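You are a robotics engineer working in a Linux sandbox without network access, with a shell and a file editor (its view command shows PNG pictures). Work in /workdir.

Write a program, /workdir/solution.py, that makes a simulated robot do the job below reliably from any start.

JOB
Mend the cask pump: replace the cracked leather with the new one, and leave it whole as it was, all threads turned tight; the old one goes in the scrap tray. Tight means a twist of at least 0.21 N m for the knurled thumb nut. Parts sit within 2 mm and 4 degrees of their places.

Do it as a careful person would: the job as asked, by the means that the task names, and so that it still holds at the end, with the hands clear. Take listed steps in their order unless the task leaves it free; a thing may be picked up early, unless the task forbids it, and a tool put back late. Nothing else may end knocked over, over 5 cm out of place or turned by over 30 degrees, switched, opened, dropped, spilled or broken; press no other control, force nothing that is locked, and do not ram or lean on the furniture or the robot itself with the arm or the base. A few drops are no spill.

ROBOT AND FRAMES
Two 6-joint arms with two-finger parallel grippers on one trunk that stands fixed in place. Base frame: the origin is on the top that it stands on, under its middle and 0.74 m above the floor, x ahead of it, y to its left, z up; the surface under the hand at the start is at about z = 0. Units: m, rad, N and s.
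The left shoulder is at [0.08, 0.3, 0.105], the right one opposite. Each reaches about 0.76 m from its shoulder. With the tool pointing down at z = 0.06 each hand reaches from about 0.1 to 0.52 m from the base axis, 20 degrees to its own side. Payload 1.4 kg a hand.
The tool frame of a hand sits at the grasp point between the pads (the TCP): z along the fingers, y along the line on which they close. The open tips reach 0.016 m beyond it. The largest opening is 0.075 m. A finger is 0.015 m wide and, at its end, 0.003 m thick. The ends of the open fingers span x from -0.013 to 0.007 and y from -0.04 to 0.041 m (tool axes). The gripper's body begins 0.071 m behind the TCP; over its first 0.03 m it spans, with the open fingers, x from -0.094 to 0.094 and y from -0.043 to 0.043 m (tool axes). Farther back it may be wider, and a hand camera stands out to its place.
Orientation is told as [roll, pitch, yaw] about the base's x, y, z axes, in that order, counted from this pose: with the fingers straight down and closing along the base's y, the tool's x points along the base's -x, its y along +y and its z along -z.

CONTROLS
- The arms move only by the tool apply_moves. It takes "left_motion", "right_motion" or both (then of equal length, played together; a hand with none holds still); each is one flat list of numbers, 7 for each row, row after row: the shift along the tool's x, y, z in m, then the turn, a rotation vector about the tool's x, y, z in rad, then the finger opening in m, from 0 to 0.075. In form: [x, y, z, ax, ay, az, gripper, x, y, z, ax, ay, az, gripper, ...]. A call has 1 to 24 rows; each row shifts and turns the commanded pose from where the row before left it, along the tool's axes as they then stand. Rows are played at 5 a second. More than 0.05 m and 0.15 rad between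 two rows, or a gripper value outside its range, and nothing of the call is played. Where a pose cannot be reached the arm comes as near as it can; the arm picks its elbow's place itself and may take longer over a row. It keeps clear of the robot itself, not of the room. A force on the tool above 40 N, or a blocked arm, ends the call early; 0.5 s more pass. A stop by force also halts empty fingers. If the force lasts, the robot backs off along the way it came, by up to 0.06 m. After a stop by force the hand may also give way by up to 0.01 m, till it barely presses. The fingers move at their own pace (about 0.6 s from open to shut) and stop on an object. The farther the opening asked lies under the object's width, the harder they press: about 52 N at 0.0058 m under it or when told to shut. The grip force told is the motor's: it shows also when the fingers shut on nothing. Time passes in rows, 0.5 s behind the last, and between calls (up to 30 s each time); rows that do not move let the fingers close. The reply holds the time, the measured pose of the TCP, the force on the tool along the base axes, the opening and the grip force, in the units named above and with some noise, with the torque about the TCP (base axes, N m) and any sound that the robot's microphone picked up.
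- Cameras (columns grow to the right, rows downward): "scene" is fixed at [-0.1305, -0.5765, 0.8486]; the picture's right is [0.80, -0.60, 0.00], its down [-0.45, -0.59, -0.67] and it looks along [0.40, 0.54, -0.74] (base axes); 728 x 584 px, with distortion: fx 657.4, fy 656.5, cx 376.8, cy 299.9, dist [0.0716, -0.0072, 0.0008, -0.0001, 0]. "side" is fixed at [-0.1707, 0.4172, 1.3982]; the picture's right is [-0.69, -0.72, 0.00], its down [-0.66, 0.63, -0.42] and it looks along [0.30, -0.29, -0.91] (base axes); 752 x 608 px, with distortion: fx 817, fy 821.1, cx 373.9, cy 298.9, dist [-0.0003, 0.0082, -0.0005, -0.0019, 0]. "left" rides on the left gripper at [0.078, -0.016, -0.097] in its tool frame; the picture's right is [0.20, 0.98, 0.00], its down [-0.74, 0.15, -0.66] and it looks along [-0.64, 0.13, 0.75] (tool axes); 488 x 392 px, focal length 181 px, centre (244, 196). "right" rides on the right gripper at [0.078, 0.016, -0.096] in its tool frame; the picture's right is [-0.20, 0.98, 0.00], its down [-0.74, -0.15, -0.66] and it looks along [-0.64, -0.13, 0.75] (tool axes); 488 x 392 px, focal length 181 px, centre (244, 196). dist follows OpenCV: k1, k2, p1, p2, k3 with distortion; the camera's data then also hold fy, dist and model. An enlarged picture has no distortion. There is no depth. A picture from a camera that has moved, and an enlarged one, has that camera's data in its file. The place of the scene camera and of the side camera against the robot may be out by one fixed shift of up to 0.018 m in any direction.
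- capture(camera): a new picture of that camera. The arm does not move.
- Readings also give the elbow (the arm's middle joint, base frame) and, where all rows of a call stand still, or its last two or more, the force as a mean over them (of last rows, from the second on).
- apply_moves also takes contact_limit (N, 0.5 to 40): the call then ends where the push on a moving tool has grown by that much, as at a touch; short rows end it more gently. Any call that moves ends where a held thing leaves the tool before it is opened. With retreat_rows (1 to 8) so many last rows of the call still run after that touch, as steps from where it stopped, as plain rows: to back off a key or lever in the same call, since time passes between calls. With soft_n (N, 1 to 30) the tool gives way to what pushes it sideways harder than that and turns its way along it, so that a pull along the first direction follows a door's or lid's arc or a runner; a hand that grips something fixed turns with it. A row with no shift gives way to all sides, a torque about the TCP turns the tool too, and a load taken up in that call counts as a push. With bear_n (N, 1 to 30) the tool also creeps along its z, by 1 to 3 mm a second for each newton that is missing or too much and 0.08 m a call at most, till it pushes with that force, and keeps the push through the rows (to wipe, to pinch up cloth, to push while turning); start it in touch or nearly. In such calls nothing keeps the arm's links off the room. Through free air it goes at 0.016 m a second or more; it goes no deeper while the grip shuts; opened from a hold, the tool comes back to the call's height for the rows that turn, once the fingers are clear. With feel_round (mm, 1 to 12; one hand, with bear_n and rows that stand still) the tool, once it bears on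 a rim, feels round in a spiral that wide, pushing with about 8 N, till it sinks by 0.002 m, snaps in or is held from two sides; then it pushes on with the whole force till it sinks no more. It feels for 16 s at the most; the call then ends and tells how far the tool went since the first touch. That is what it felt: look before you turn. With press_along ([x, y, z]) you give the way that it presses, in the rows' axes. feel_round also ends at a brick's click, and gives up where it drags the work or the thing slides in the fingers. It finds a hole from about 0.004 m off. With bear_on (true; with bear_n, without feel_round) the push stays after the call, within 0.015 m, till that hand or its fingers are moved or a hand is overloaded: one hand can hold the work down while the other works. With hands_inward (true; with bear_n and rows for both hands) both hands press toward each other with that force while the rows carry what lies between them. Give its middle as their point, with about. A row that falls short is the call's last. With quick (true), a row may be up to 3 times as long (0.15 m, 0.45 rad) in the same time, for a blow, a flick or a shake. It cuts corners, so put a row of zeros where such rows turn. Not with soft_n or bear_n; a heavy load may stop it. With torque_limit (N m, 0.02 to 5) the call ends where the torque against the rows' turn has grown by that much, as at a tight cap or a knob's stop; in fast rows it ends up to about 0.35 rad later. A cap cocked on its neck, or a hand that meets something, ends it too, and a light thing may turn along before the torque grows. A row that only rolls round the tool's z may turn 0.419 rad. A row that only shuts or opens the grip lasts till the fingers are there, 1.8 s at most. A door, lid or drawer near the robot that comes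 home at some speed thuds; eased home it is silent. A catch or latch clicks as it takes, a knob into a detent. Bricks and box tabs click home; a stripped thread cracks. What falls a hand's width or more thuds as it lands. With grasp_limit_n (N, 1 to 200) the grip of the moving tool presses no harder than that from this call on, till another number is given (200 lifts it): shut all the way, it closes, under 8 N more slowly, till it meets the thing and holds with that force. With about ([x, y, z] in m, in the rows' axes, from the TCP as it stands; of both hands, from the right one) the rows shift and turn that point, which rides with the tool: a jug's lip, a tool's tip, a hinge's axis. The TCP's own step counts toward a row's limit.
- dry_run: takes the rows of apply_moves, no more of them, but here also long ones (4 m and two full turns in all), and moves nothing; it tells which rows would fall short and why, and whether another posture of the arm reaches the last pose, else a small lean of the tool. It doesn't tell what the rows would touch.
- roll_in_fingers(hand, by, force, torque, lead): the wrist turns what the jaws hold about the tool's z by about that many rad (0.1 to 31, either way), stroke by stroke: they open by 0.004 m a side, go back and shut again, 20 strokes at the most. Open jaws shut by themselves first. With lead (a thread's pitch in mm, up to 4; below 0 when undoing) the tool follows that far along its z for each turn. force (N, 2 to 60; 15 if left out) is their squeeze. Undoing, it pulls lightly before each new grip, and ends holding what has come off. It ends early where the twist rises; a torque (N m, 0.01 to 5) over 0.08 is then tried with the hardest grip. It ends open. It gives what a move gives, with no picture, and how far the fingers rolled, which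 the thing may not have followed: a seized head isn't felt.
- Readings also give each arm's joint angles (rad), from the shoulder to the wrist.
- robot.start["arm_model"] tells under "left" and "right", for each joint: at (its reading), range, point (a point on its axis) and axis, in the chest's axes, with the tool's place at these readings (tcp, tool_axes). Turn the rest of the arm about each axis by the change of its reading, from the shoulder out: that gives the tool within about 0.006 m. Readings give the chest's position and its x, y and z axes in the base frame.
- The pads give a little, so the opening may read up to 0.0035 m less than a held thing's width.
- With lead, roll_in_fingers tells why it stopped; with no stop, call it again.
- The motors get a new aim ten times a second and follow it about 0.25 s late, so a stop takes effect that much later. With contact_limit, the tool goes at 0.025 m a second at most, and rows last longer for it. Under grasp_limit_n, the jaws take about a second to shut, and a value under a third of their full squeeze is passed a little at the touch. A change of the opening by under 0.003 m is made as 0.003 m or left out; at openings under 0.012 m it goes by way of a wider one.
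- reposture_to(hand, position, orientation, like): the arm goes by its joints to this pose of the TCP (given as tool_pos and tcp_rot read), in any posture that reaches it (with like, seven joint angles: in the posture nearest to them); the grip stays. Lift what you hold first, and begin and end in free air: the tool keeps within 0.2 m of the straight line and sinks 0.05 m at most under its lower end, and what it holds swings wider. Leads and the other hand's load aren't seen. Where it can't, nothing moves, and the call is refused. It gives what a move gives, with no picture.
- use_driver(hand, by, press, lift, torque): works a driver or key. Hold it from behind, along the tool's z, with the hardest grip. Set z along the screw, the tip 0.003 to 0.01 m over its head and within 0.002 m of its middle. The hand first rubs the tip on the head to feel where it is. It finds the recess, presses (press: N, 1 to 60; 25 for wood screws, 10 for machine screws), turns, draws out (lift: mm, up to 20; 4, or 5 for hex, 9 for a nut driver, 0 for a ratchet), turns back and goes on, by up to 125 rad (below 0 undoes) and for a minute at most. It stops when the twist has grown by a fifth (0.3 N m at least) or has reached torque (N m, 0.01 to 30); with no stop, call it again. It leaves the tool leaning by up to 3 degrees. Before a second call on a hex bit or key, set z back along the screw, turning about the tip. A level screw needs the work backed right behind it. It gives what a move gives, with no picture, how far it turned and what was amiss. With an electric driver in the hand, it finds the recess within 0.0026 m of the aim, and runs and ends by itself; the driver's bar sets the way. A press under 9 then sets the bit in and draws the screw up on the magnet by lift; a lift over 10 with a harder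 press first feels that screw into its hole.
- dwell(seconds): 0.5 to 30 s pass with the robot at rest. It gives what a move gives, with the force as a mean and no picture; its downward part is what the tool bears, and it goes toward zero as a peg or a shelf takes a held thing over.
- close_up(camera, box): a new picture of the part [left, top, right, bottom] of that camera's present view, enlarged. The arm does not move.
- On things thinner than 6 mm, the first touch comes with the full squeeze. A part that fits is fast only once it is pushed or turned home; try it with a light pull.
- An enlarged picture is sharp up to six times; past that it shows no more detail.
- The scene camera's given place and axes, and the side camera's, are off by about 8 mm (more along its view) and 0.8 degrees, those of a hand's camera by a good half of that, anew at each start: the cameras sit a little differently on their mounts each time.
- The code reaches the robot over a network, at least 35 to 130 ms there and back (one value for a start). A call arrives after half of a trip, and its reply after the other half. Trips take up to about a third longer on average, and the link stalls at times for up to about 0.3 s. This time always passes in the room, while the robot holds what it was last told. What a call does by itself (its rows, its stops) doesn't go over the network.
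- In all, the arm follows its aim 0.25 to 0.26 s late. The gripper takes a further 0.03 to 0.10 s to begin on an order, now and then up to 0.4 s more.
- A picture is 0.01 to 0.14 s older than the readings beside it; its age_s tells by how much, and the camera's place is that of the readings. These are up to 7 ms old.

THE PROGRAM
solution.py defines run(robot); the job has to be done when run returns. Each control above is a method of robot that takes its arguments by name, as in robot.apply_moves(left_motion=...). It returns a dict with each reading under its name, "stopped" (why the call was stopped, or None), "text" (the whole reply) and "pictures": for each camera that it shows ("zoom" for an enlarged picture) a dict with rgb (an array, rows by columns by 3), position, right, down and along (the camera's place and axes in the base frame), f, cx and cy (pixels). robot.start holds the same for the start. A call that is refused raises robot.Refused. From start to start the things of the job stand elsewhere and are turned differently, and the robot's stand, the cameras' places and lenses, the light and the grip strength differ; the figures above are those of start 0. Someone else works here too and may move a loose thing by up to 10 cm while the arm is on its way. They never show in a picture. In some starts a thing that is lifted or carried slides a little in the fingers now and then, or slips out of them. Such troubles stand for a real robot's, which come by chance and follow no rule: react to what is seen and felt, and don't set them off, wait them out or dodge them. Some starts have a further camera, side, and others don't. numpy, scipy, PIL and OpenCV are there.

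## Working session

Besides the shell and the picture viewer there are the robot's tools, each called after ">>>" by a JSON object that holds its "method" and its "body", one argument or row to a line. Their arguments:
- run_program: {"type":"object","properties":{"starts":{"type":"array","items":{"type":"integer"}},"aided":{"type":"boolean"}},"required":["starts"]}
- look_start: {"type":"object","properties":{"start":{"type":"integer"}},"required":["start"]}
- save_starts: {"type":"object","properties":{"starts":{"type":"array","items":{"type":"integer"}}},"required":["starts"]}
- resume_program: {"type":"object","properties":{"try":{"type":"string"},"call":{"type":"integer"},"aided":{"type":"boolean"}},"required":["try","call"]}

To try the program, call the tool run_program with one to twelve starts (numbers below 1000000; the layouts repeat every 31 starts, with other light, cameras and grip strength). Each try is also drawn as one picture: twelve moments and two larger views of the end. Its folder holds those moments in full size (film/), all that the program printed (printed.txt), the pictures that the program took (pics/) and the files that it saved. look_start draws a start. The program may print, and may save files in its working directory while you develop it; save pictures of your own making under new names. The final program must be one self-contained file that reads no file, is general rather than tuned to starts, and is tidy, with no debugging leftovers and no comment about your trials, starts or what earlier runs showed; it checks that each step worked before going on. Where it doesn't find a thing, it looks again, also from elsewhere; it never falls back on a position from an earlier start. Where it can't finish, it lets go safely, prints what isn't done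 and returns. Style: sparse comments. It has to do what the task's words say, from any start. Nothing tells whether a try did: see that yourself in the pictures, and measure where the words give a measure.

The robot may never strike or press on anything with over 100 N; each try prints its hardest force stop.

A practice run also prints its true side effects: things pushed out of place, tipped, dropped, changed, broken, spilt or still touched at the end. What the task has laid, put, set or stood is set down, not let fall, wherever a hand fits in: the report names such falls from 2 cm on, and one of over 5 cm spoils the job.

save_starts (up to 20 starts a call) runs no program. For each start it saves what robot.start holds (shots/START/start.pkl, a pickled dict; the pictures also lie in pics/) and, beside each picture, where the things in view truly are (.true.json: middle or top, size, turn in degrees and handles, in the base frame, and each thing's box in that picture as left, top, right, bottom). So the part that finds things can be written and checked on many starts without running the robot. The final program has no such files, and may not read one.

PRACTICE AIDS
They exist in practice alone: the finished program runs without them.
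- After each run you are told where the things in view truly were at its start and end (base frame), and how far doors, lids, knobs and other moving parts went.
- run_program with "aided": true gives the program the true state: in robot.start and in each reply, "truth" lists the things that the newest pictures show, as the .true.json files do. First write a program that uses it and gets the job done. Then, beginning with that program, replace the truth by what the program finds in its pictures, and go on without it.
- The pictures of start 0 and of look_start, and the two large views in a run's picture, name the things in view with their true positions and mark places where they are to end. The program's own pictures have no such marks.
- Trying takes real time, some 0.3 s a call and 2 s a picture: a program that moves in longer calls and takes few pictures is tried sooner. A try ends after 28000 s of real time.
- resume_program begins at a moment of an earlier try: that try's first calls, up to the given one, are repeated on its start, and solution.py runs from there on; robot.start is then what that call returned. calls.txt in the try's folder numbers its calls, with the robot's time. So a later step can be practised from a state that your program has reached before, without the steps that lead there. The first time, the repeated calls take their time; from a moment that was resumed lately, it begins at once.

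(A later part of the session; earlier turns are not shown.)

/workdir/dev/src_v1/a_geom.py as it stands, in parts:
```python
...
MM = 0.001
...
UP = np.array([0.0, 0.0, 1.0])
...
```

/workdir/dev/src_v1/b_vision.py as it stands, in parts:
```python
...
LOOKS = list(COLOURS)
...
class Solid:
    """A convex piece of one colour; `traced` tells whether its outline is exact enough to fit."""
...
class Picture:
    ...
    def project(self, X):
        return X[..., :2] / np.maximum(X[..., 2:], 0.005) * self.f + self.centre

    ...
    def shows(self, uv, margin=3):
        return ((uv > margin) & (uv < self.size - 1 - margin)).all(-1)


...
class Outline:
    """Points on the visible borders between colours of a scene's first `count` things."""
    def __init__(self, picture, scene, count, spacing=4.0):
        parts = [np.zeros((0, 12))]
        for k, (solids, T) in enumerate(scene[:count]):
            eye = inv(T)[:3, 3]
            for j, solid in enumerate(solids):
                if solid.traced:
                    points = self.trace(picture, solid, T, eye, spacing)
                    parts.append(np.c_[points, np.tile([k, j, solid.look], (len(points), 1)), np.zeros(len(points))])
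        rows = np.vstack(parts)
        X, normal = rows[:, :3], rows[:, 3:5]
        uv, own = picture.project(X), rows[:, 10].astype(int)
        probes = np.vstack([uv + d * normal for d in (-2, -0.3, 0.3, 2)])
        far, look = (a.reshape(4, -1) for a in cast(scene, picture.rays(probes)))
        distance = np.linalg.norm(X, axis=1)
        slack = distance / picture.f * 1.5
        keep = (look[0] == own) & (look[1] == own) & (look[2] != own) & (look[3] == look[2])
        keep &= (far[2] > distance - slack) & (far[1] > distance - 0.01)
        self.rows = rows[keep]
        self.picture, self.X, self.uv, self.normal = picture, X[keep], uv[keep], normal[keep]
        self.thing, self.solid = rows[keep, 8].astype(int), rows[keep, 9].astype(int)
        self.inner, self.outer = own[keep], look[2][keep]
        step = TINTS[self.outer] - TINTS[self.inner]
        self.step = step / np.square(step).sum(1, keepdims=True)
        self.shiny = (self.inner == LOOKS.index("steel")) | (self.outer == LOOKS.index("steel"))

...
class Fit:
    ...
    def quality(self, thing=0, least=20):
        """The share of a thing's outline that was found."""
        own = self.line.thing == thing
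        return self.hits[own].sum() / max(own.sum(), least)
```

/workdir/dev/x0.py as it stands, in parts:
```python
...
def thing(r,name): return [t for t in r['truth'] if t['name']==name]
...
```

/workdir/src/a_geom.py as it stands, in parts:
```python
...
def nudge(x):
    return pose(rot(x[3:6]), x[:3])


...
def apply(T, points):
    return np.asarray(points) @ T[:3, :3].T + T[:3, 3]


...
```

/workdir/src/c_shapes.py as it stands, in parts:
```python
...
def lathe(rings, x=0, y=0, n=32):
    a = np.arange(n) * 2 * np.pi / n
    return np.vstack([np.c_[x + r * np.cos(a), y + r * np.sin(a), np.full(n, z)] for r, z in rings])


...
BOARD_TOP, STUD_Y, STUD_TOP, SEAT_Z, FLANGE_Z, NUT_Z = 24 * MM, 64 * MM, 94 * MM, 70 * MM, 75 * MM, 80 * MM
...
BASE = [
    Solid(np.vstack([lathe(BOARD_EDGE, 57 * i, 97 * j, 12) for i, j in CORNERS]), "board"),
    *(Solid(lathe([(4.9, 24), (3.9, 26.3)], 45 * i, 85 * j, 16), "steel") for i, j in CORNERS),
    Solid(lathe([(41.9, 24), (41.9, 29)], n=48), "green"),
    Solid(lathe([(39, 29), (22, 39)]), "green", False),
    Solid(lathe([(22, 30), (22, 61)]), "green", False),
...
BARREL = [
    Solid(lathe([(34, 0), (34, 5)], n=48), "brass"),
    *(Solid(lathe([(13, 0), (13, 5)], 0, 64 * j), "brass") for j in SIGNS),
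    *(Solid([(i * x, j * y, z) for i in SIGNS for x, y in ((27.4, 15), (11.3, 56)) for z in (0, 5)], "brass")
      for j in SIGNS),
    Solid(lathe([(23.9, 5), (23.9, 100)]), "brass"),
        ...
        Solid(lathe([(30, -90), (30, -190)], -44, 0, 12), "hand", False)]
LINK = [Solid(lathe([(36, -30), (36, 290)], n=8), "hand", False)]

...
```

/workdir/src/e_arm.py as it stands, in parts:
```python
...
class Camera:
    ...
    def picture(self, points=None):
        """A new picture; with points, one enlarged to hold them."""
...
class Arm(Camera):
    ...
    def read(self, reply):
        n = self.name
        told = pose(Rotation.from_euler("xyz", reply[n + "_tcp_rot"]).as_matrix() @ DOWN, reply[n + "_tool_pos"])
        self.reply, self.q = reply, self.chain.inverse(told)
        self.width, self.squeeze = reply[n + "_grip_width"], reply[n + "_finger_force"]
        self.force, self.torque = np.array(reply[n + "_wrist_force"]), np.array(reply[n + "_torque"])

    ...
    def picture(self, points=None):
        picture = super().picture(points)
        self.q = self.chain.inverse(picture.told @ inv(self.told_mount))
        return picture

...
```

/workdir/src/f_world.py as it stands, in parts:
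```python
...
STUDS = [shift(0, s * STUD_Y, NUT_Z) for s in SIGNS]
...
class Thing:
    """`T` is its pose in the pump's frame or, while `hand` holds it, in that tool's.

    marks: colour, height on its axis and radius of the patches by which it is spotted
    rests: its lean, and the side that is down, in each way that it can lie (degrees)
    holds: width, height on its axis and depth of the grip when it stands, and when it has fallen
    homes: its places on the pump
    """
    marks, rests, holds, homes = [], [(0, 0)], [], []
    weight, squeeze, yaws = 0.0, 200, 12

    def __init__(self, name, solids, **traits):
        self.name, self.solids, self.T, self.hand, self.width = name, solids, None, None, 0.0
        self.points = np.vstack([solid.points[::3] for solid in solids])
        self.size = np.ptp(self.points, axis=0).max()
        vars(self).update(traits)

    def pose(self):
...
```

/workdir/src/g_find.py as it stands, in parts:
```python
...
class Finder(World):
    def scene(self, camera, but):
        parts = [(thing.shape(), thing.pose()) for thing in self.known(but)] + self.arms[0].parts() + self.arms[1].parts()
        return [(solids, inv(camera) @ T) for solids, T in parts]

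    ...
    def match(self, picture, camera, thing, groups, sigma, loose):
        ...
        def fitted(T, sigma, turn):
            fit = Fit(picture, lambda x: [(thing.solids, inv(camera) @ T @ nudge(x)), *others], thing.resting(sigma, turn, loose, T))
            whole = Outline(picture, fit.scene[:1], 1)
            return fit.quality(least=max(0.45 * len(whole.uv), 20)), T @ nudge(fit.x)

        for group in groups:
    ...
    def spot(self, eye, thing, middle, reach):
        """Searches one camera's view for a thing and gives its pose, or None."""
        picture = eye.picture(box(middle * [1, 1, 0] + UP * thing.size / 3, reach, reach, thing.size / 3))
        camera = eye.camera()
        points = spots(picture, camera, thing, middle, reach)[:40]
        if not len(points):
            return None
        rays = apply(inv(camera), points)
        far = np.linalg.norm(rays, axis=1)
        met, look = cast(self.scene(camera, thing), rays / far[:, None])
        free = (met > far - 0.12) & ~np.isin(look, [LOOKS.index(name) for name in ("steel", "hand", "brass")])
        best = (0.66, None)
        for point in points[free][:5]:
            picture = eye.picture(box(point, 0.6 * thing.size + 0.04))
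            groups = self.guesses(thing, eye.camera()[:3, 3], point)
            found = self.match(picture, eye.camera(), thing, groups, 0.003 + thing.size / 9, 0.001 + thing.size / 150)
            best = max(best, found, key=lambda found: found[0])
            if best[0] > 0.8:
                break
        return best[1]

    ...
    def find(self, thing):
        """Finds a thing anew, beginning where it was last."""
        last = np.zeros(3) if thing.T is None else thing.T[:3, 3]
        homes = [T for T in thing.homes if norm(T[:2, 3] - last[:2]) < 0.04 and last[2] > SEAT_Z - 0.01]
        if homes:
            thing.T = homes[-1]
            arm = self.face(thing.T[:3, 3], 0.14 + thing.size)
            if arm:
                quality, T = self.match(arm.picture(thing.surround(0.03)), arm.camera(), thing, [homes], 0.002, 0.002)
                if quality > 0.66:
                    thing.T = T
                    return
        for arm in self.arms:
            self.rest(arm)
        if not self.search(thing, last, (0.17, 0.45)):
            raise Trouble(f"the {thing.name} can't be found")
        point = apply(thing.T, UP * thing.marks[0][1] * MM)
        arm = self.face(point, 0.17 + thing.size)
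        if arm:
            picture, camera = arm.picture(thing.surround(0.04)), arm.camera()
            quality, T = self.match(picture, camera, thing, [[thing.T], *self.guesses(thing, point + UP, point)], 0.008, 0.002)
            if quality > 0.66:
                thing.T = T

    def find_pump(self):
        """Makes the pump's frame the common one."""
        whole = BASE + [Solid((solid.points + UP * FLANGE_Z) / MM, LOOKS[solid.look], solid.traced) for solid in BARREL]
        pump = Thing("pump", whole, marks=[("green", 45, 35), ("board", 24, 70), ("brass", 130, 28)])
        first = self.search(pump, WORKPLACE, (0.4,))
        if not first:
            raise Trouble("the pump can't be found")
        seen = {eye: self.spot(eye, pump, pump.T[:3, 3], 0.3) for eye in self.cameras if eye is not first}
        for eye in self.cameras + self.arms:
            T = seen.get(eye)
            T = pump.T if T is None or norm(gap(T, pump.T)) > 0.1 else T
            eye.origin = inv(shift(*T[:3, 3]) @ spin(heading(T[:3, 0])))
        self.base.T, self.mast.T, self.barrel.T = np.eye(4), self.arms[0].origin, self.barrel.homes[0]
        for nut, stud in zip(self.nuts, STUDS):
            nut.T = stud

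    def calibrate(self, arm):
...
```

View /workdir/dev/m.png

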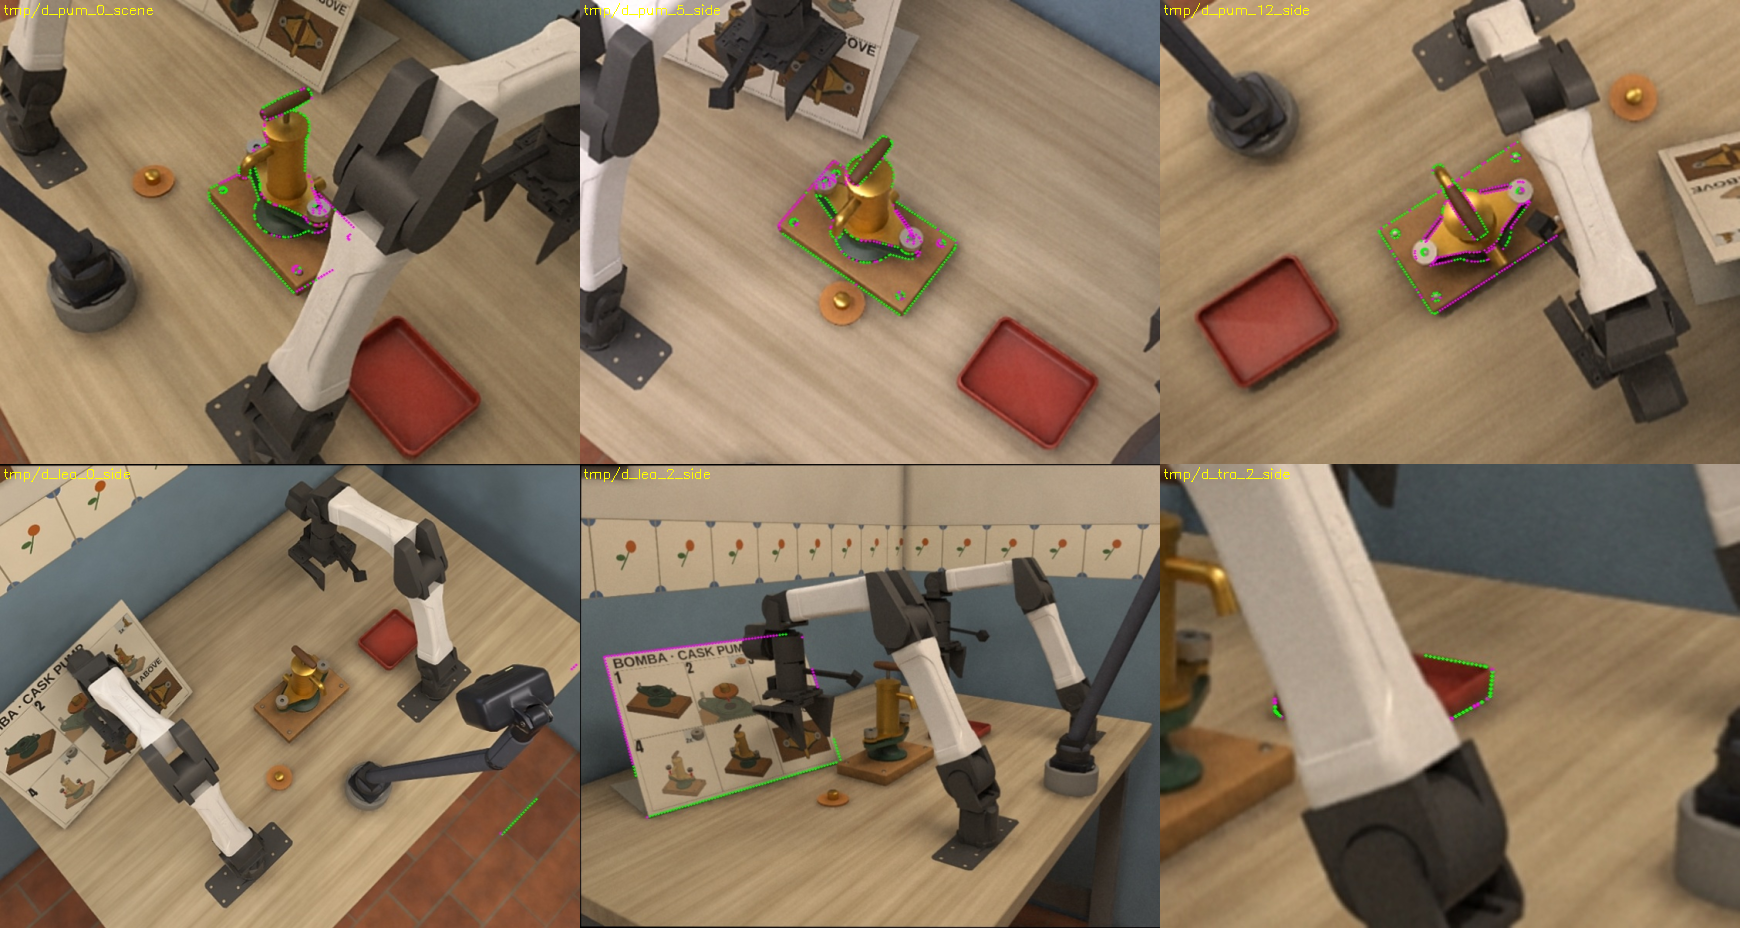

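```bash
cd /workdir && python - <<'E'
p='src/g_find.py';s=open(p).read()
s=s.replace('''        whole = BASE + [Solid((solid.points + UP * FLANGE_Z) / MM, LOOKS[solid.look], solid.traced) for solid in BARREL]
        pump = Thing("pump", whole, marks=[("green", 45, 35), ("board", 24, 70), ("brass", 130, 28)])
''','''        parts = [(self.base, np.eye(4)), (self.barrel, self.barrel.homes[0]), *zip(self.nuts, STUDS)]
        whole = [Solid(apply(T, solid.points) / MM, LOOKS[solid.look], solid.traced) for thing, T in parts for solid in thing.solids]
        pump = Thing("pump", whole, marks=[("green", 45, 35), ("board", 24, 70), ("brass", 130, 28)], proof=0.48)
''').replace('''        self.base.T, self.mast.T, self.barrel.T = np.eye(4), self.arms[0].origin, self.barrel.homes[0]
        for nut, stud in zip(self.nuts, STUDS):
            nut.T = stud
''','''        for thing, T in [*parts, (self.mast, self.arms[0].origin)]:
            thing.T = T
''')
s=s.replace('''            whole = Outline(picture, fit.scene[:1], 1)
            return fit.quality(least=max(0.45 * len(whole.uv), 20)), T @ nudge(fit.x)
''','''            framed = picture.shows(picture.project(apply(fit.scene[0][1], thing.points))).mean()
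            whole = len(Outline(picture, fit.scene[:1], 1).uv) / max(framed, 0.1)
            return fit.quality(least=max(0.5 * whole, 20)), T @ nudge(fit.x)
''')
s=s.replace('best = (0.66, None)','best = (thing.proof, None)').replace('best[0] > 0.8:','best[0] > thing.proof + 0.14:').replace('quality > 0.66','quality > thing.proof')
s=s.replace('0.001 + thing.size / 150)','0.001 + thing.size / 100)')
open(p,'w').write(s)
p='src/f_world.py';s=open(p).read()
s=s.replace('weight, squeeze, yaws = 0.0, 200, 12','weight, squeeze, yaws, proof = 0.0, 200, 12, 0.66').replace('''    homes: its places on the pump
''','''    homes: its places on the pump
    proof: the share of its outline that a search has to find
''')
open(p,'w').write(s)
p='src/b_vision.py';s=open(p).read()
s=s.replace('''(self.inner == LOOKS.index("steel")) | (self.outer == LOOKS.index("steel"))''','''np.isin([self.inner, self.outer], [LOOKS.index("steel"), LOOKS.index("paper")]).any(0)''').replace('shiny','pale')
open(p,'w').write(s)
p='src/c_shapes.py';s=open(p).read()
s=s.replace('lathe([(36, -30), (36, 290)], n=8)','lathe([(40, -30), (48, 290)], n=8)')
open(p,'w').write(s)
E
export OMP_NUM_THREADS=1 OPENBLAS_NUM_THREADS=1; timeout 570 python dev/t16.py
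```

```text
0 scene pump [ 6.5 20.9  4.9] -0.4 [0.63] | flet NONE [0.66, 0.53, 0.42, 0.62, 0.56] | tray [ 5. -6.] [0.94] | ther [-8. -5.] [0.95] 11s
0 side  pump [-3.6 -4.6  3.7] -0.2 [0.8] | flet [-423. -879.] [0.65, 0.71, 0.7, 0.97] | tray [ 2. -2.] [0.99] | ther [-5.  5.] [0.91] 10s
1 scene pump [17.2  5.6 -0.3] -0.6 [0.92] | flet [383. 158.] [0.39, 0.74, 0.86] | tray [-1. -1.] [0.98] | ther [-0. -0.] [0.94] 8s
1 side  pump [ 9.4 -1.4  7.4] 0.1 [0.66] | flet [ 99. 227.] [0.82] | tray [-0. -0.] [0.98] | ther [-6.  1.] [1.0] 6s
2 scene pump [34.8 -2.3  9.7] -0.5 [0.74] | flet [105. 474.] [0.5, 0.81] | tray [ 1. -4.] [0.93] | ther [-10.  -7.] [0.94] 7s
2 side  pump [ 9.4 -8.1 12. ] 0.0 [0.86] | flet [-2.  5.] [0.95] | tray NONE [0.4] | ther [-2.  3.] [0.99] 5s
3 scene pump [  7.1 -25.1   5.4] -1.3 [0.93] | flet [-396.  176.] [0.54, 0.67] | tray [3. 3.] [0.97] | ther [-3. -4.] [0.96] 7s
3 side  pump [25.9 10.4  3.8] 0.1 [0.68] | flet [-719. -721.] [0.72, 0.97] | tray [0. 0.] [0.97] | ther [-6. -0.] [1.0] 7s
4 scene pump [11.3 11.4  8.9] 0.4 [0.75] | flet NONE [0.58, 0.44, 0.39] | tray [ 4. -2.] [0.86] | ther NONE [0.16, 0.27, 0.2, 0.25, 0.16] 9s
4 side  pump [0.2 6.9 4.3] 0.1 [0.81] | flet [101. -22.] [0.72, 0.8, 0.7] | tray [-1.  1.] [0.95] | ther [-4.  2.] [0.92] 9s
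5 scene pump [-10.8  -1.8   6.3] 0.4 [0.73] | flet [-65.  55.] [0.83] | tray [-2.  2.] [0.88] | ther [ 5. -4.] [0.88] 5s
5 side  pump [4.6 2.9 9.5] 0.3 [0.79] | flet [ 107. -580.] [0.87] | tray [ 0. -1.] [0.92] | ther [-5. -3.] [0.88] 6s
6 scene pump [15.8 -7.2  3.9] -0.5 [0.84] | flet [ 91. 225.] [0.74, 0.6, 0.67, 0.89] | tray [-0. -0.] [0.97] | ther [ -5. -13.] [0.96] 10s
6 side  pump [-3.   2.   2.3] 0.1 [0.83] | flet [-632. -667.] [0.71, 0.96] | tray [ 0. -0.] [0.9] | ther [-6. -1.] [0.88] 7s
7 scene pump [10.  10.1 11. ] 0.5 [0.73] | flet [-409.  195.] [0.38, 0.68, 0.68, 0.52, 0.56] | tray [ 1. -4.] [0.98] | ther [-10. -12.] [1.0] 12s
7 side  pump [-3.9 -5.1  8.1] 0.3 [0.78] | flet [ 332. -759.] [0.93] | tray [ 1. -0.] [0.95] | ther [-4. -1.] [0.88] 6s
8 scene pump [22.3 22.4  4.7] -0.4 [0.57, 0.54, 0.14, 0.13, 0.09] | flet [-771. -489.] [0.48, 0.86] | tray [-3. -6.] [0.85] | ther [-15.  -2.] [0.93] 15s
8 side  pump [ 2.  -8.5  5. ] 0.2 [0.84] | flet [127. 105.] [0.96] | tray [-0. -2.] [0.96] | ther [-4.  2.] [0.97] 6s
9 scene pump [ 5.  -1.9  6. ] 0.3 [0.84] | flet [-125.  203.] [0.79, 0.56] | tray [0. 1.] [0.92] | ther [ 7. -6.] [0.91] 7s
9 side  pump [7.8 0.9 2.9] 0.3 [0.75] | flet [99. 19.] [0.88] | tray [-0. -1.] [0.87] | ther [-4.  3.] [0.94] 6s
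10 scene pump [-6.1 -0.1  3.3] 0.3 [0.72] | flet [-441.  182.] [0.71, 0.58, 0.62, 0.67] | tray [-17.  15.] [0.66] | ther [ 5. -7.] [0.89] 10s
10 side  pump [ 5.5 -2.7  5.4] 0.6 [0.82] | flet [ 161. -149.] [0.7, 0.72, 0.82] | tray [-1. -0.] [0.95] | ther [0. 1.] [0.92] 9s
11 scene pump [ 5.5 -0.6 -5.1] -0.3 [0.81] | flet [-554.  465.] [0.8] | tray NONE [0.54] | ther [  9. -11.] [0.91] 5s
11 side  pump [5.2 1.3 4. ] -0.3 [0.66] | flet [-785.  160.] [0.78, 0.75, 0.52, 1.0] | tray [-0.  1.] [0.96] | ther [-4. -3.] [0.24, 0.92] 11s
12 scene pump [ -0.2 -13.3  15.5] -0.1 [0.86] | flet [ 446. -436.] [0.56, 0.58, 0.43, 0.76, 0.43] | tray NONE [0.3] | ther [-2.  1.] [0.26, 0.97] 11s
12 side  pump [-13.4  -2.7   0.9] 0.4 [0.54, 0.53, 0.14, 0.07, 0.06] | flet [-516. -794.] [0.59, 0.74, 1.0] | tray NONE [0.52] | ther [ 1. -1.] [0.77, 0.16, 0.4, 0.18, 0.17] 19s
13 scene pump [  7.7 -15.9   4.8] 0.4 [0.79] | flet [-718. -382.] [0.46, 0.5, 0.86] | tray [-0. -2.] [0.94] | ther [3. 4.] [0.96] 8s
13 side  pump [-9.7 -6.5  2.7] -0.7 [0.52, 0.05, 0.18, 0.07, 0.08] | flet [-711. -661.] [0.84] | tray [ 1. -4.] [0.69] | ther [2. 3.] [0.82] 15s
14 scene pump [6.3 6.5 5.8] -0.2 [0.95] | flet [-346.  195.] [0.67, 0.78, 0.76, 0.57, 0.6] | tray [-0. -1.] [0.99] | ther [-10. -14.] [0.95] 13s
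14 side  pump [-1.2 -5.7  4.2] 0.2 [0.63] | flet [63. 55.] [0.54, 0.75, 0.98] | tray [-1. -4.] [0.84] | ther NONE [0.28, 0.33, 0.26, 0.28, 0.24] 9s
15 scene pump [-16.2  14.3  -3.3] 0.3 [0.84] | flet [-176.  398.] [0.7, 0.8, 0.55] | tray [0. 1.] [0.79] | ther [-3. -9.] [0.92] 9s
15 side  pump [ 7.3  1.4 11.2] -0.3 [0.73] | flet [110. 160.] [0.75, 0.75, 0.98] | tray [-0. -1.] [0.94] | ther [-5.  1.] [0.87] 8s
16 scene pump [  7.1 -14.3   9.6] 0.2 [0.78] | flet [ -29. -361.] [0.81] | tray [ 3. -2.] [0.98] | ther [-12. -11.] [0.12, 0.89] 6s
16 side  pump [5.8 2.7 6. ] 179.9 [0.68] | flet [ 270. -727.] [0.69, 0.6, 0.2, 0.66, 0.75] | tray [ 81. 540.] [0.93] | ther [ 338. -485.] [0.9] 13s
17 scene pump [-4.2 -5.2  4.7] 0.2 [0.9] | flet [258. -79.] [0.88] | tray NONE [0.54] | ther [1. 1.] [0.88] 5s
17 side  pump [16.7  1.5  3. ] 0.5 [0.6, 0.57, 0.09, 0.04, 0.19] | flet [-688.   72.] [0.7, 1.0] | tray [-1. -4.] [0.8] | ther [-5.  1.] [0.23, 0.94] 18s
18 scene pump [15.6  1.7  8.1] 0.0 [0.93] | flet [ 474. -334.] [0.33, 0.73, 0.61] | tray NONE [0.51] | ther [-1.  0.] [0.95] 9s
18 side  pump [ 6.2 -0.7  7.7] 0.1 [0.91] | flet [-4. 21.] [0.49, 0.67, 0.47, 0.81] | tray [-1.  2.] [1.0] | ther [-0. -1.] [1.0] 11s
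19 scene pump [-8.6 -2.5 -3.4] 0.4 [0.87] | flet NONE [0.43, 0.38, 0.51] | tray [3. 4.] [0.95] | ther [1. 2.] [0.91] 8s
19 side  pump [16.5  8.7  4.3] -0.4 [0.8] | flet [-136. -932.] [0.77, 0.69, 0.82] | tray [-2. -1.] [0.84] | ther [0. 2.] [0.88] 9s
20 scene pump [14.  -1.4  1.6] 0.0 [0.92] | flet NONE [0.47, 0.52, 0.61, 0.5] | tray [1. 2.] [0.84] | ther [0. 1.] [0.88] 10s
20 side  pump [14.   0.1  1.8] -0.7 [0.73] | flet [-589. -924.] [0.66, 1.0] | tray [-1.  0.] [0.98] | ther [0. 1.] [0.87] 7s
21 scene pump [ 10.4 -60.2   2. ] 0.7 [0.49, 0.45, 0.51, 0.16, 0.11] | flet [-613. -104.] [0.85] | tray NONE [] | ther [-4. 24.] [0.74, 0.2, 0.25, 0.31, 0.19] 14s
21 side  pump [ 9.  -2.5  8.5] -0.0 [0.64] | flet [ 263. -614.] [0.98] | tray [-2. -1.] [0.86] | ther [-4. -3.] [0.27, 0.96] 6s
22 scene pump [-2.8 -4.8  3.1] 0.1 [0.85] | flet [ -48. -470.] [0.73, 0.7, 0.43, 0.52, 0.4] | tray [-0.  2.] [0.91] | ther [ -8. -12.] [0.95] 11s
22 side  pump [6.7 4.4 3.5] 0.6 [0.78] | flet [ 137. -186.] [0.89] | tray [ 1. -1.] [0.98] | ther [-2.  1.] [0.29, 0.9] 6s
23 scene pump [ -7.  -10.    1.1] 0.1 [0.97] | flet [ 426. -487.] [0.78, 0.74, 0.89] | tray [ 1. -2.] [0.92] | ther [ 0. -0.] [0.92] 8s
23 side  pump [ 4.4 -3.3  6.8] -0.3 [0.68] | flet [ 243. -208.] [0.83] | tray [-0. -3.] [0.91] | ther [-3. -4.] [0.94] 5s
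24 scene pump [ 4.1 -2.2  5.6] -0.2 [0.93] | flet NONE [0.57, 0.56, 0.52, 0.48] | tray [4. 1.] [0.77] | ther [0. 1.] [0.89] 9s
24 side  pump [-6.8 -7.1  8.4] 0.2 [0.79] | flet [338. -89.] [0.64, 0.64, 0.83] | tray [-0. -2.] [0.9] | ther [-3.  4.] [0.77, 0.23, 0.44, 0.21, 0.24] 9s
25 scene pump [ 2.9 17.9  8.1] 0.4 [0.9] | flet [223. 193.] [0.67, 0.64, 0.59, 0.86] | tray [-0. -0.] [0.99] | ther [1. 1.] [0.96] 10s
25 side  pump [12.9 -2.4  8.2] -0.9 [0.7] | flet [-566. -189.] [0.45, 0.23, 0.69, 0.71, 0.32] | tray [ 2. -1.] [0.95] | ther [-0.  0.] [1.0] 12s
26 scene pump [3.9 0.5 7.4] -0.4 [0.96] | flet NONE [0.54, 0.53, 0.41, 0.4, 0.65] | tray [ 1. -0.] [0.76] | ther [0. 1.] [0.96] 12s
26 side  pump [ 4.9 -2.3  9.2] -0.5 [0.76] | flet [ 357. -690.] [0.98] | tray [0. 0.] [0.99] | ther [-4. -1.] [0.94] 5s
27 scene pump [31.4 15.3  5. ] -0.4 [0.63] | flet NONE [0.53, 0.65] | tray [-3. -3.] [0.97] | ther [-4.  7.] [0.74, 0.21, 0.39, 0.0, 0.29] 7s
27 side  pump [ 1.6 12.1  8.8] 0.4 [0.85] | flet [212. 137.] [0.86] | tray [-0. -0.] [0.98] | ther [-4.  2.] [0.96] 6s
28 scene pump [ 6.4  3.5 10.8] -0.3 [0.89] | flet [560. -95.] [0.39, 0.54, 0.66, 0.77, 0.52] | tray [1. 0.] [0.94] | ther [2. 1.] [0.96] 11s
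28 side  pump [ 7.8  4.4 -1. ] 0.2 [0.91] | flet [-712. -742.] [0.96] | tray NONE [0.53] | ther [ 1. -2.] [0.94] 5s
29 scene pump [2.4 7.9 4.2] 0.2 [0.88] | flet [ 304. -244.] [0.91] | tray [ 1. -0.] [0.96] | ther [ -5. -10.] [1.0] 6s
29 side  pump [ 6.1 -2.3  9.3] -0.3 [0.76] | flet [  67. -485.] [0.82] | tray [ 0. -0.] [0.98] | ther [-4.  1.] [0.98] 5s
30 scene pump [ 1.2 -7.4  5.1] -0.3 [0.93] | flet [ 251. -295.] [0.83] | tray [3. 0.] [0.85] | ther [-7. -9.] [0.97] 5s
30 side  pump [-0.9  4.1  6.7] 0.2 [0.75] | flet [116. 199.] [0.9] | tray [-0. -0.] [0.94] | ther [-3. -0.] [0.9] 5s
```

```bash
cd /workdir && ls && wc -l src/*.py dev/harness.py && cat src/a_geom.py src/b_vision.py
```

```text
dev
pics
runs
shots
solution.py
src
start0
  107 src/a_geom.py
  240 src/b_vision.py
   83 src/c_shapes.py
   67 src/d_kin.py
  214 src/e_arm.py
  243 src/f_world.py
  186 src/g_find.py
  208 src/h_hand.py
  283 src/i_job.py
   68 dev/harness.py
 1699 total
"""Mends the cask pump: nuts off, barrel off, leathers swapped, barrel on, nuts tight."""
from itertools import product

import cv2
import numpy as np
from scipy.linalg import block_diag
from scipy.ndimage import maximum_filter
from scipy.spatial import ConvexHull
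from scipy.spatial.distance import cdist
from scipy.spatial.transform import Rotation

MM = 0.001
DEG = np.pi / 180
UP = np.array([0.0, 0.0, 1.0])
DOWN = np.diag([-1.0, 1.0, -1.0])


class Trouble(Exception):
    """A step could not be done."""


class Lost(Trouble):
    """A thing isn't where it was thought to be."""

    def __init__(self, thing, what):
        super().__init__(f"the {thing.name} {what}")
        self.thing = thing


# ---------------------------------------------------------------- poses

def rot(v):
    return cv2.Rodrigues(np.array(v, float))[0]


def rotvec(R):
    v = np.array([R[2, 1] - R[1, 2], R[0, 2] - R[2, 0], R[1, 0] - R[0, 1]]) / 2
    s, c = norm(v), (R[0, 0] + R[1, 1] + R[2, 2] - 1) / 2
    if c < -0.9:
        return Rotation.from_matrix(R[:3, :3]).as_rotvec()
    return v if s < 1e-9 else v * np.arctan2(s, c) / s


def norm(v):
    return float(np.sqrt(np.dot(v, v)))


def pose(R=None, p=(0, 0, 0)):
    T = np.eye(4)
    if R is not None:
        T[:3, :3] = R[:3, :3]
    T[:3, 3] = p
    return T


def shift(x=0.0, y=0.0, z=0.0):
    return pose(p=(x, y, z))


def spin(angle):
    return pose(rot(UP * angle))


def raised(T, height):
    return shift(z=height) @ T


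def nudge(x):
    return pose(rot(x[3:6]), x[:3])


def inv(T):
    return pose(T[:3, :3].T, -T[:3, :3].T @ T[:3, 3])


def apply(T, points):
    return np.asarray(points) @ T[:3, :3].T + T[:3, 3]


def gap(A, B):
    """Shift and turn from pose A to pose B, along the outer axes."""
    return np.concatenate([B[:3, 3] - A[:3, 3], rotvec(B[:3, :3] @ A[:3, :3].T)])


def moved(T, x):
    return pose(rot(x[3:6]) @ T[:3, :3], T[:3, 3] + x[:3])


def heading(v):
    return float(np.arctan2(v[1], v[0]))


def wrap(angle):
    return (angle + np.pi) % (2 * np.pi) - np.pi


def lean(T):
    return float(np.arccos(np.clip(T[2, 2], -1, 1)))


def box(middle, *half):
    return middle + np.array(list(product((1, -1), repeat=3))) * half


def spread(*sigmas):
    return np.diag(np.square(np.hstack(sigmas), dtype=float))


# ---------------------------------------------------------------- fitting shapes to pictures

COLOURS = {
    "table": (185, 158, 120), "board": (160, 103, 52), "green": (45, 56, 42), "brass": (170, 116, 28),
    "steel": (145, 130, 115), "leather": (200, 122, 58), "cracked": (62, 44, 40), "hand": (58, 52, 48),
    "handle": (105, 62, 35), "tray": (160, 50, 35), "hole": (40, 34, 28), "paper": (215, 198, 175),
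}
LOOKS = list(COLOURS)


def tint(rgb):
    """Brightness and two hues, as logarithms, so that differences don't depend on the light."""
    r, g, b = np.moveaxis(np.log(np.asarray(rgb, np.float32) + 14), -1, 0)
    return np.stack([0.12 * r + 0.2 * g + 0.03 * b, 1.6 * (r - g), g - b], -1)


TINTS = tint(list(COLOURS.values()))
ANY_BORDER = 0.3


class Solid:
    """A convex piece of one colour; `traced` tells whether its outline is exact enough to fit."""

    def __init__(self, points, look, traced=True):
        self.points = np.asarray(points, float) * MM
        self.look, self.traced = LOOKS.index(look), traced
        hull = ConvexHull(self.points)
        _, first, face = np.unique(np.round(hull.equations, 5) + 0.0, axis=0,
                                   return_index=True, return_inverse=True)
        self.planes, face = hull.equations[first], face.ravel()
        edges = np.vstack([np.c_[np.delete(hull.simplices, k, 1), face, face[hull.neighbors[:, k]]]
                           for k in range(3)])
        self.edges = edges[edges[:, 2] < edges[:, 3]]
        self.middle = (self.points.min(0) + self.points.max(0)) / 2
        self.radius = np.linalg.norm(self.points - self.middle, axis=1).max()

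    def hit(self, eye, rays):
        far = np.full(len(rays), np.inf)
        to = self.middle - eye
        near = np.flatnonzero(to @ to - (rays @ to) ** 2 < self.radius ** 2)
        if len(near):
            slope = rays[near] @ self.planes[:, :3].T + 1e-12
            t = -(self.planes[:, :3] @ eye + self.planes[:, 3]) / slope
            enter, leave = np.where(slope < 0, t, -1).max(1), np.where(slope > 0, t, 99).min(1)
            far[near] = np.where((enter < leave) & (enter > 0), enter, np.inf)
        return far

    def rim(self, eye):
        facing = self.planes[:, :3] @ eye + self.planes[:, 3] > 0
        return self.edges[facing[self.edges[:, 2]] != facing[self.edges[:, 3]], :2]


class Picture:
    def __init__(self, data):
        self.rgb, self.f = np.asarray(data["rgb"]), float(data["f"])
        self.centre = np.array([data["cx"], data["cy"]], float) - 0.5
        if data.get("dist") is not None:
            lens = np.array([[self.f, 0, self.centre[0]], [0, data["fy"], self.centre[1]], [0, 0, 1]])
            plain = lens.copy()
            plain[1, 1] = self.f
            self.rgb = cv2.undistort(self.rgb, lens, np.array(data["dist"], float), None, plain)
        axes = Rotation.from_matrix(np.c_[data["right"], data["down"], data["along"]]).as_matrix()
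        self.told = pose(axes, data["position"])
        self.size = np.array(self.rgb.shape[1::-1])
        self.smooth = cv2.GaussianBlur(self.rgb.astype(np.float32), (0, 0), 0.7)
        self.tints = tint(self.smooth)

    def project(self, X):
        return X[..., :2] / np.maximum(X[..., 2:], 0.005) * self.f + self.centre

    def rays(self, uv):
        d = np.c_[(uv - self.centre) / self.f, np.ones(len(uv))]
        return d / np.linalg.norm(d, axis=1, keepdims=True)

    def shows(self, uv, margin=3):
        return ((uv > margin) & (uv < self.size - 1 - margin)).all(-1)


def sample(image, uv):
    return cv2.remap(image, uv.astype(np.float32), None, cv2.INTER_LINEAR, borderMode=cv2.BORDER_REPLICATE)


def cast(scene, rays):
    """Distance and colour of what each ray meets first. A scene lists (solids, pose in the camera)."""
    far, look = np.full(len(rays), np.inf), np.zeros(len(rays), int)
    for solids, T in scene:
        eye, local = inv(T)[:3, 3], rays @ T[:3, :3]
        for solid in solids:
            t = solid.hit(eye, local)
            look[t < far] = solid.look
            far = np.minimum(far, t)
    return far, look


class Outline:
    """Points on the visible borders between colours of a scene's first `count` things."""

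    def __init__(self, picture, scene, count, spacing=4.0):
        parts = [np.zeros((0, 12))]
        for k, (solids, T) in enumerate(scene[:count]):
            eye = inv(T)[:3, 3]
            for j, solid in enumerate(solids):
                if solid.traced:
                    points = self.trace(picture, solid, T, eye, spacing)
                    parts.append(np.c_[points, np.tile([k, j, solid.look], (len(points), 1)), np.zeros(len(points))])
        rows = np.vstack(parts)
        X, normal = rows[:, :3], rows[:, 3:5]
        uv, own = picture.project(X), rows[:, 10].astype(int)
        probes = np.vstack([uv + d * normal for d in (-2, -0.3, 0.3, 2)])
        far, look = (a.reshape(4, -1) for a in cast(scene, picture.rays(probes)))
        distance = np.linalg.norm(X, axis=1)
        slack = distance / picture.f * 1.5
        keep = (look[0] == own) & (look[1] == own) & (look[2] != own) & (look[3] == look[2])
        keep &= (far[2] > distance - slack) & (far[1] > distance - 0.01)
        self.rows = rows[keep]
        self.picture, self.X, self.uv, self.normal = picture, X[keep], uv[keep], normal[keep]
        self.thing, self.solid = rows[keep, 8].astype(int), rows[keep, 9].astype(int)
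        self.inner, self.outer = own[keep], look[2][keep]
        step = TINTS[self.outer] - TINTS[self.inner]
        self.step = step / np.square(step).sum(1, keepdims=True)
        self.pale = np.isin([self.inner, self.outer], [LOOKS.index("steel"), LOOKS.index("paper")]).any(0)

    @staticmethod
    def trace(picture, solid, T, eye, spacing):
        V = apply(T, solid.points)
        ends = solid.rim(eye)
        ends = ends[(V[ends, 2] > 0.01).all(1)]
        uv = picture.project(V)
        along = uv[ends[:, 1]] - uv[ends[:, 0]]
        length = np.linalg.norm(along, axis=1) + 1e-9
        total = np.cumsum(length)
        if not len(total):
            return np.zeros((0, 8))
        at = np.arange(spacing / 2, min(total[-1], 20000), min(spacing, max(total[-1] / 16, 1)))
        e = np.searchsorted(total, at)
        t = 1 - (total[e] - at) / length[e]
        A, B = V[ends[e, 0]], V[ends[e, 1]]
        t = t * A[:, 2] / (t * A[:, 2] + (1 - t) * B[:, 2])
        X = A + t[:, None] * (B - A)
        plane = np.cross(A, B)
        normal = -plane[:, :2] * np.sign(plane @ V.mean(0))[:, None]
        normal /= np.linalg.norm(normal, axis=1, keepdims=True) + 1e-15
        return np.c_[X, normal, ends[e], t][picture.shows(picture.project(X))]

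    def flow(self, twists):
        """How the points move in the picture with each unknown; twists: thing x unknown x 6."""
        w = twists[self.thing]
        dX = w[..., :3] + np.cross(w[..., 3:], self.X[:, None])
        X = self.X[:, None]
        return self.picture.f * (dX[..., :2] - X[..., :2] / X[..., 2:] * dX[..., 2:]) / X[..., 2:]

    def measure(self, reach):
        """Offset along each normal to the best matching border, and how well it matches."""
        if not len(self.uv):
            return np.zeros(0), np.zeros(0)
        k = np.arange(-reach - 3, reach + 3.1, 0.5)
        line = self.uv[:, None] + k[:, None] * self.normal[:, None]
        side = self.normal[:, None, ::-1] * [1, -1]
        rgb = sum(sample(self.picture.smooth, line + s * side) for s in (-1.2, 0, 1.2)) / 3
        tints = tint(rgb)
        change = tints[:, 8:] - tints[:, :-8]
        match = np.where(self.pale[:, None], np.linalg.norm(change, axis=2) / ANY_BORDER - 0.1,
                         np.einsum("nkc,nc->nk", change, self.step))
        sharp = np.linalg.norm(rgb[:, 2:] - rgb[:, :-2], axis=2)
        before, here, after, k = sharp[:, 2:-4], sharp[:, 3:-3], sharp[:, 4:-2], k[4:-4]
        score = np.clip(match, 0, 0.8) + 0.1 * np.clip(match, 0, 2)
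        score *= (here >= before) & (here >= after)
        best = (score * np.exp(-0.5 * (k / (reach + 1)) ** 2)).argmax(1)
        at = np.arange(len(best)), best
        fine = 0.25 * (after - before)[at] / np.maximum((2 * here - before - after)[at], 1e-6)
        return k[best] + np.clip(fine, -0.5, 0.5), np.clip((score[at] - 0.1) / 0.4, 0, 1)


def twists_of(build, x, count):
    here = [T for _, T in build(x)[:count]]
    out = np.zeros((count, len(x), 6))
    for i, dx in enumerate(np.eye(len(x)) * 1e-5):
        for k, (_, T) in enumerate(build(x + dx)[:count]):
            out[k, i] = gap(np.eye(4), T @ inv(here[k])) / 1e-5
    return out


def search(picture, build, prior, count):
    """Rough fit: draws guesses from the prior and narrows in on those whose outline lies on borders."""
    rng = np.random.default_rng(0)
    x = np.zeros(len(prior))
    line = Outline(picture, build(x), count)
    if len(line.uv) < 12:
        return x
    some = rng.permutation(len(line.uv))[:200]
    flow = line.flow(twists_of(build, x, count))[some]
    normal, step = line.normal[some].astype(np.float32), line.step[some].astype(np.float32)
    root = np.linalg.cholesky(prior)
    flow = np.einsum("nic,ij->njc", flow, root)
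    gram = np.einsum("nic,njc->ij", flow, flow) / len(some)
    flow = flow.transpose(1, 0, 2).reshape(len(x), -1)
    guesses = rng.normal(size=(2000, len(x))) * 1.2
    blur = np.clip(np.sqrt(np.trace(gram)) / 6, 1.2, 6)
    for _ in range(5):
        soft = cv2.GaussianBlur(picture.tints, (0, 0), blur)
        uv = line.uv[some] + (guesses @ flow).reshape(len(guesses), -1, 2)
        change = sum(sample(cv2.Sobel(soft, -1, 1 - a, a, scale=blur * 2.5 / 8), uv) * normal[:, a, None] for a in (0, 1))
        match = np.where(line.pale[some], np.sqrt(np.einsum("gnc,gnc->gn", change, change)) / ANY_BORDER,
                         np.einsum("gnc,nc->gn", change, step))
        score = np.clip(match, -0.1, 0.6).mean(1) - 0.001 * np.square(guesses).sum(1)
        best = guesses[np.argsort(-score)[:30]]
        jitter = np.linalg.cholesky(np.linalg.inv(gram / blur ** 2 + 3 * np.eye(len(x))))
        guesses = np.vstack([best, np.repeat(best, 20, 0) + rng.normal(size=(600, len(x))) @ jitter.T * 0.7])
        blur = max(blur * 0.7, 1.0)
    return root @ best[0]


class Fit:
    """Finds x so that the scene build(x) lies on the picture; x is near 0 with covariance `prior`."""

    def __init__(self, picture, build, prior, count=1, rough=True):
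        x = search(picture, build, prior, count) if rough else np.zeros(len(prior))
        firm = np.linalg.inv(prior)
        for reach in (7, 4, 2.5, 2):
            self.scene = build(x)
            line = Outline(picture, self.scene, count)
            offset, good = line.measure(reach)
            J = np.einsum("nic,nc->ni", line.flow(twists_of(build, x, count)), line.normal)
            dx = np.zeros(len(x))
            for scale in np.geomspace(reach / 2, max(reach / 6, 0.5), 6):
                weight = good / (1 + ((offset - J @ dx) / scale) ** 2) / (2.0 + scale) ** 2
                self.information = J.T @ (J * weight[:, None])
                dx = np.linalg.solve(self.information + firm, J.T @ (weight * offset) - firm @ x)
            x = x + dx
        self.x, self.line, self.miss = x, line, offset - J @ dx
        self.cov = np.linalg.inv(self.information + firm)
        self.hits = (good > 0.2) & (np.abs(self.miss) < 1.3)
        self.scene = build(x)

    def quality(self, thing=0, least=20):
        """The share of a thing's outline that was found."""
        own = self.line.thing == thing
        return self.hits[own].sum() / max(own.sum(), least)
```

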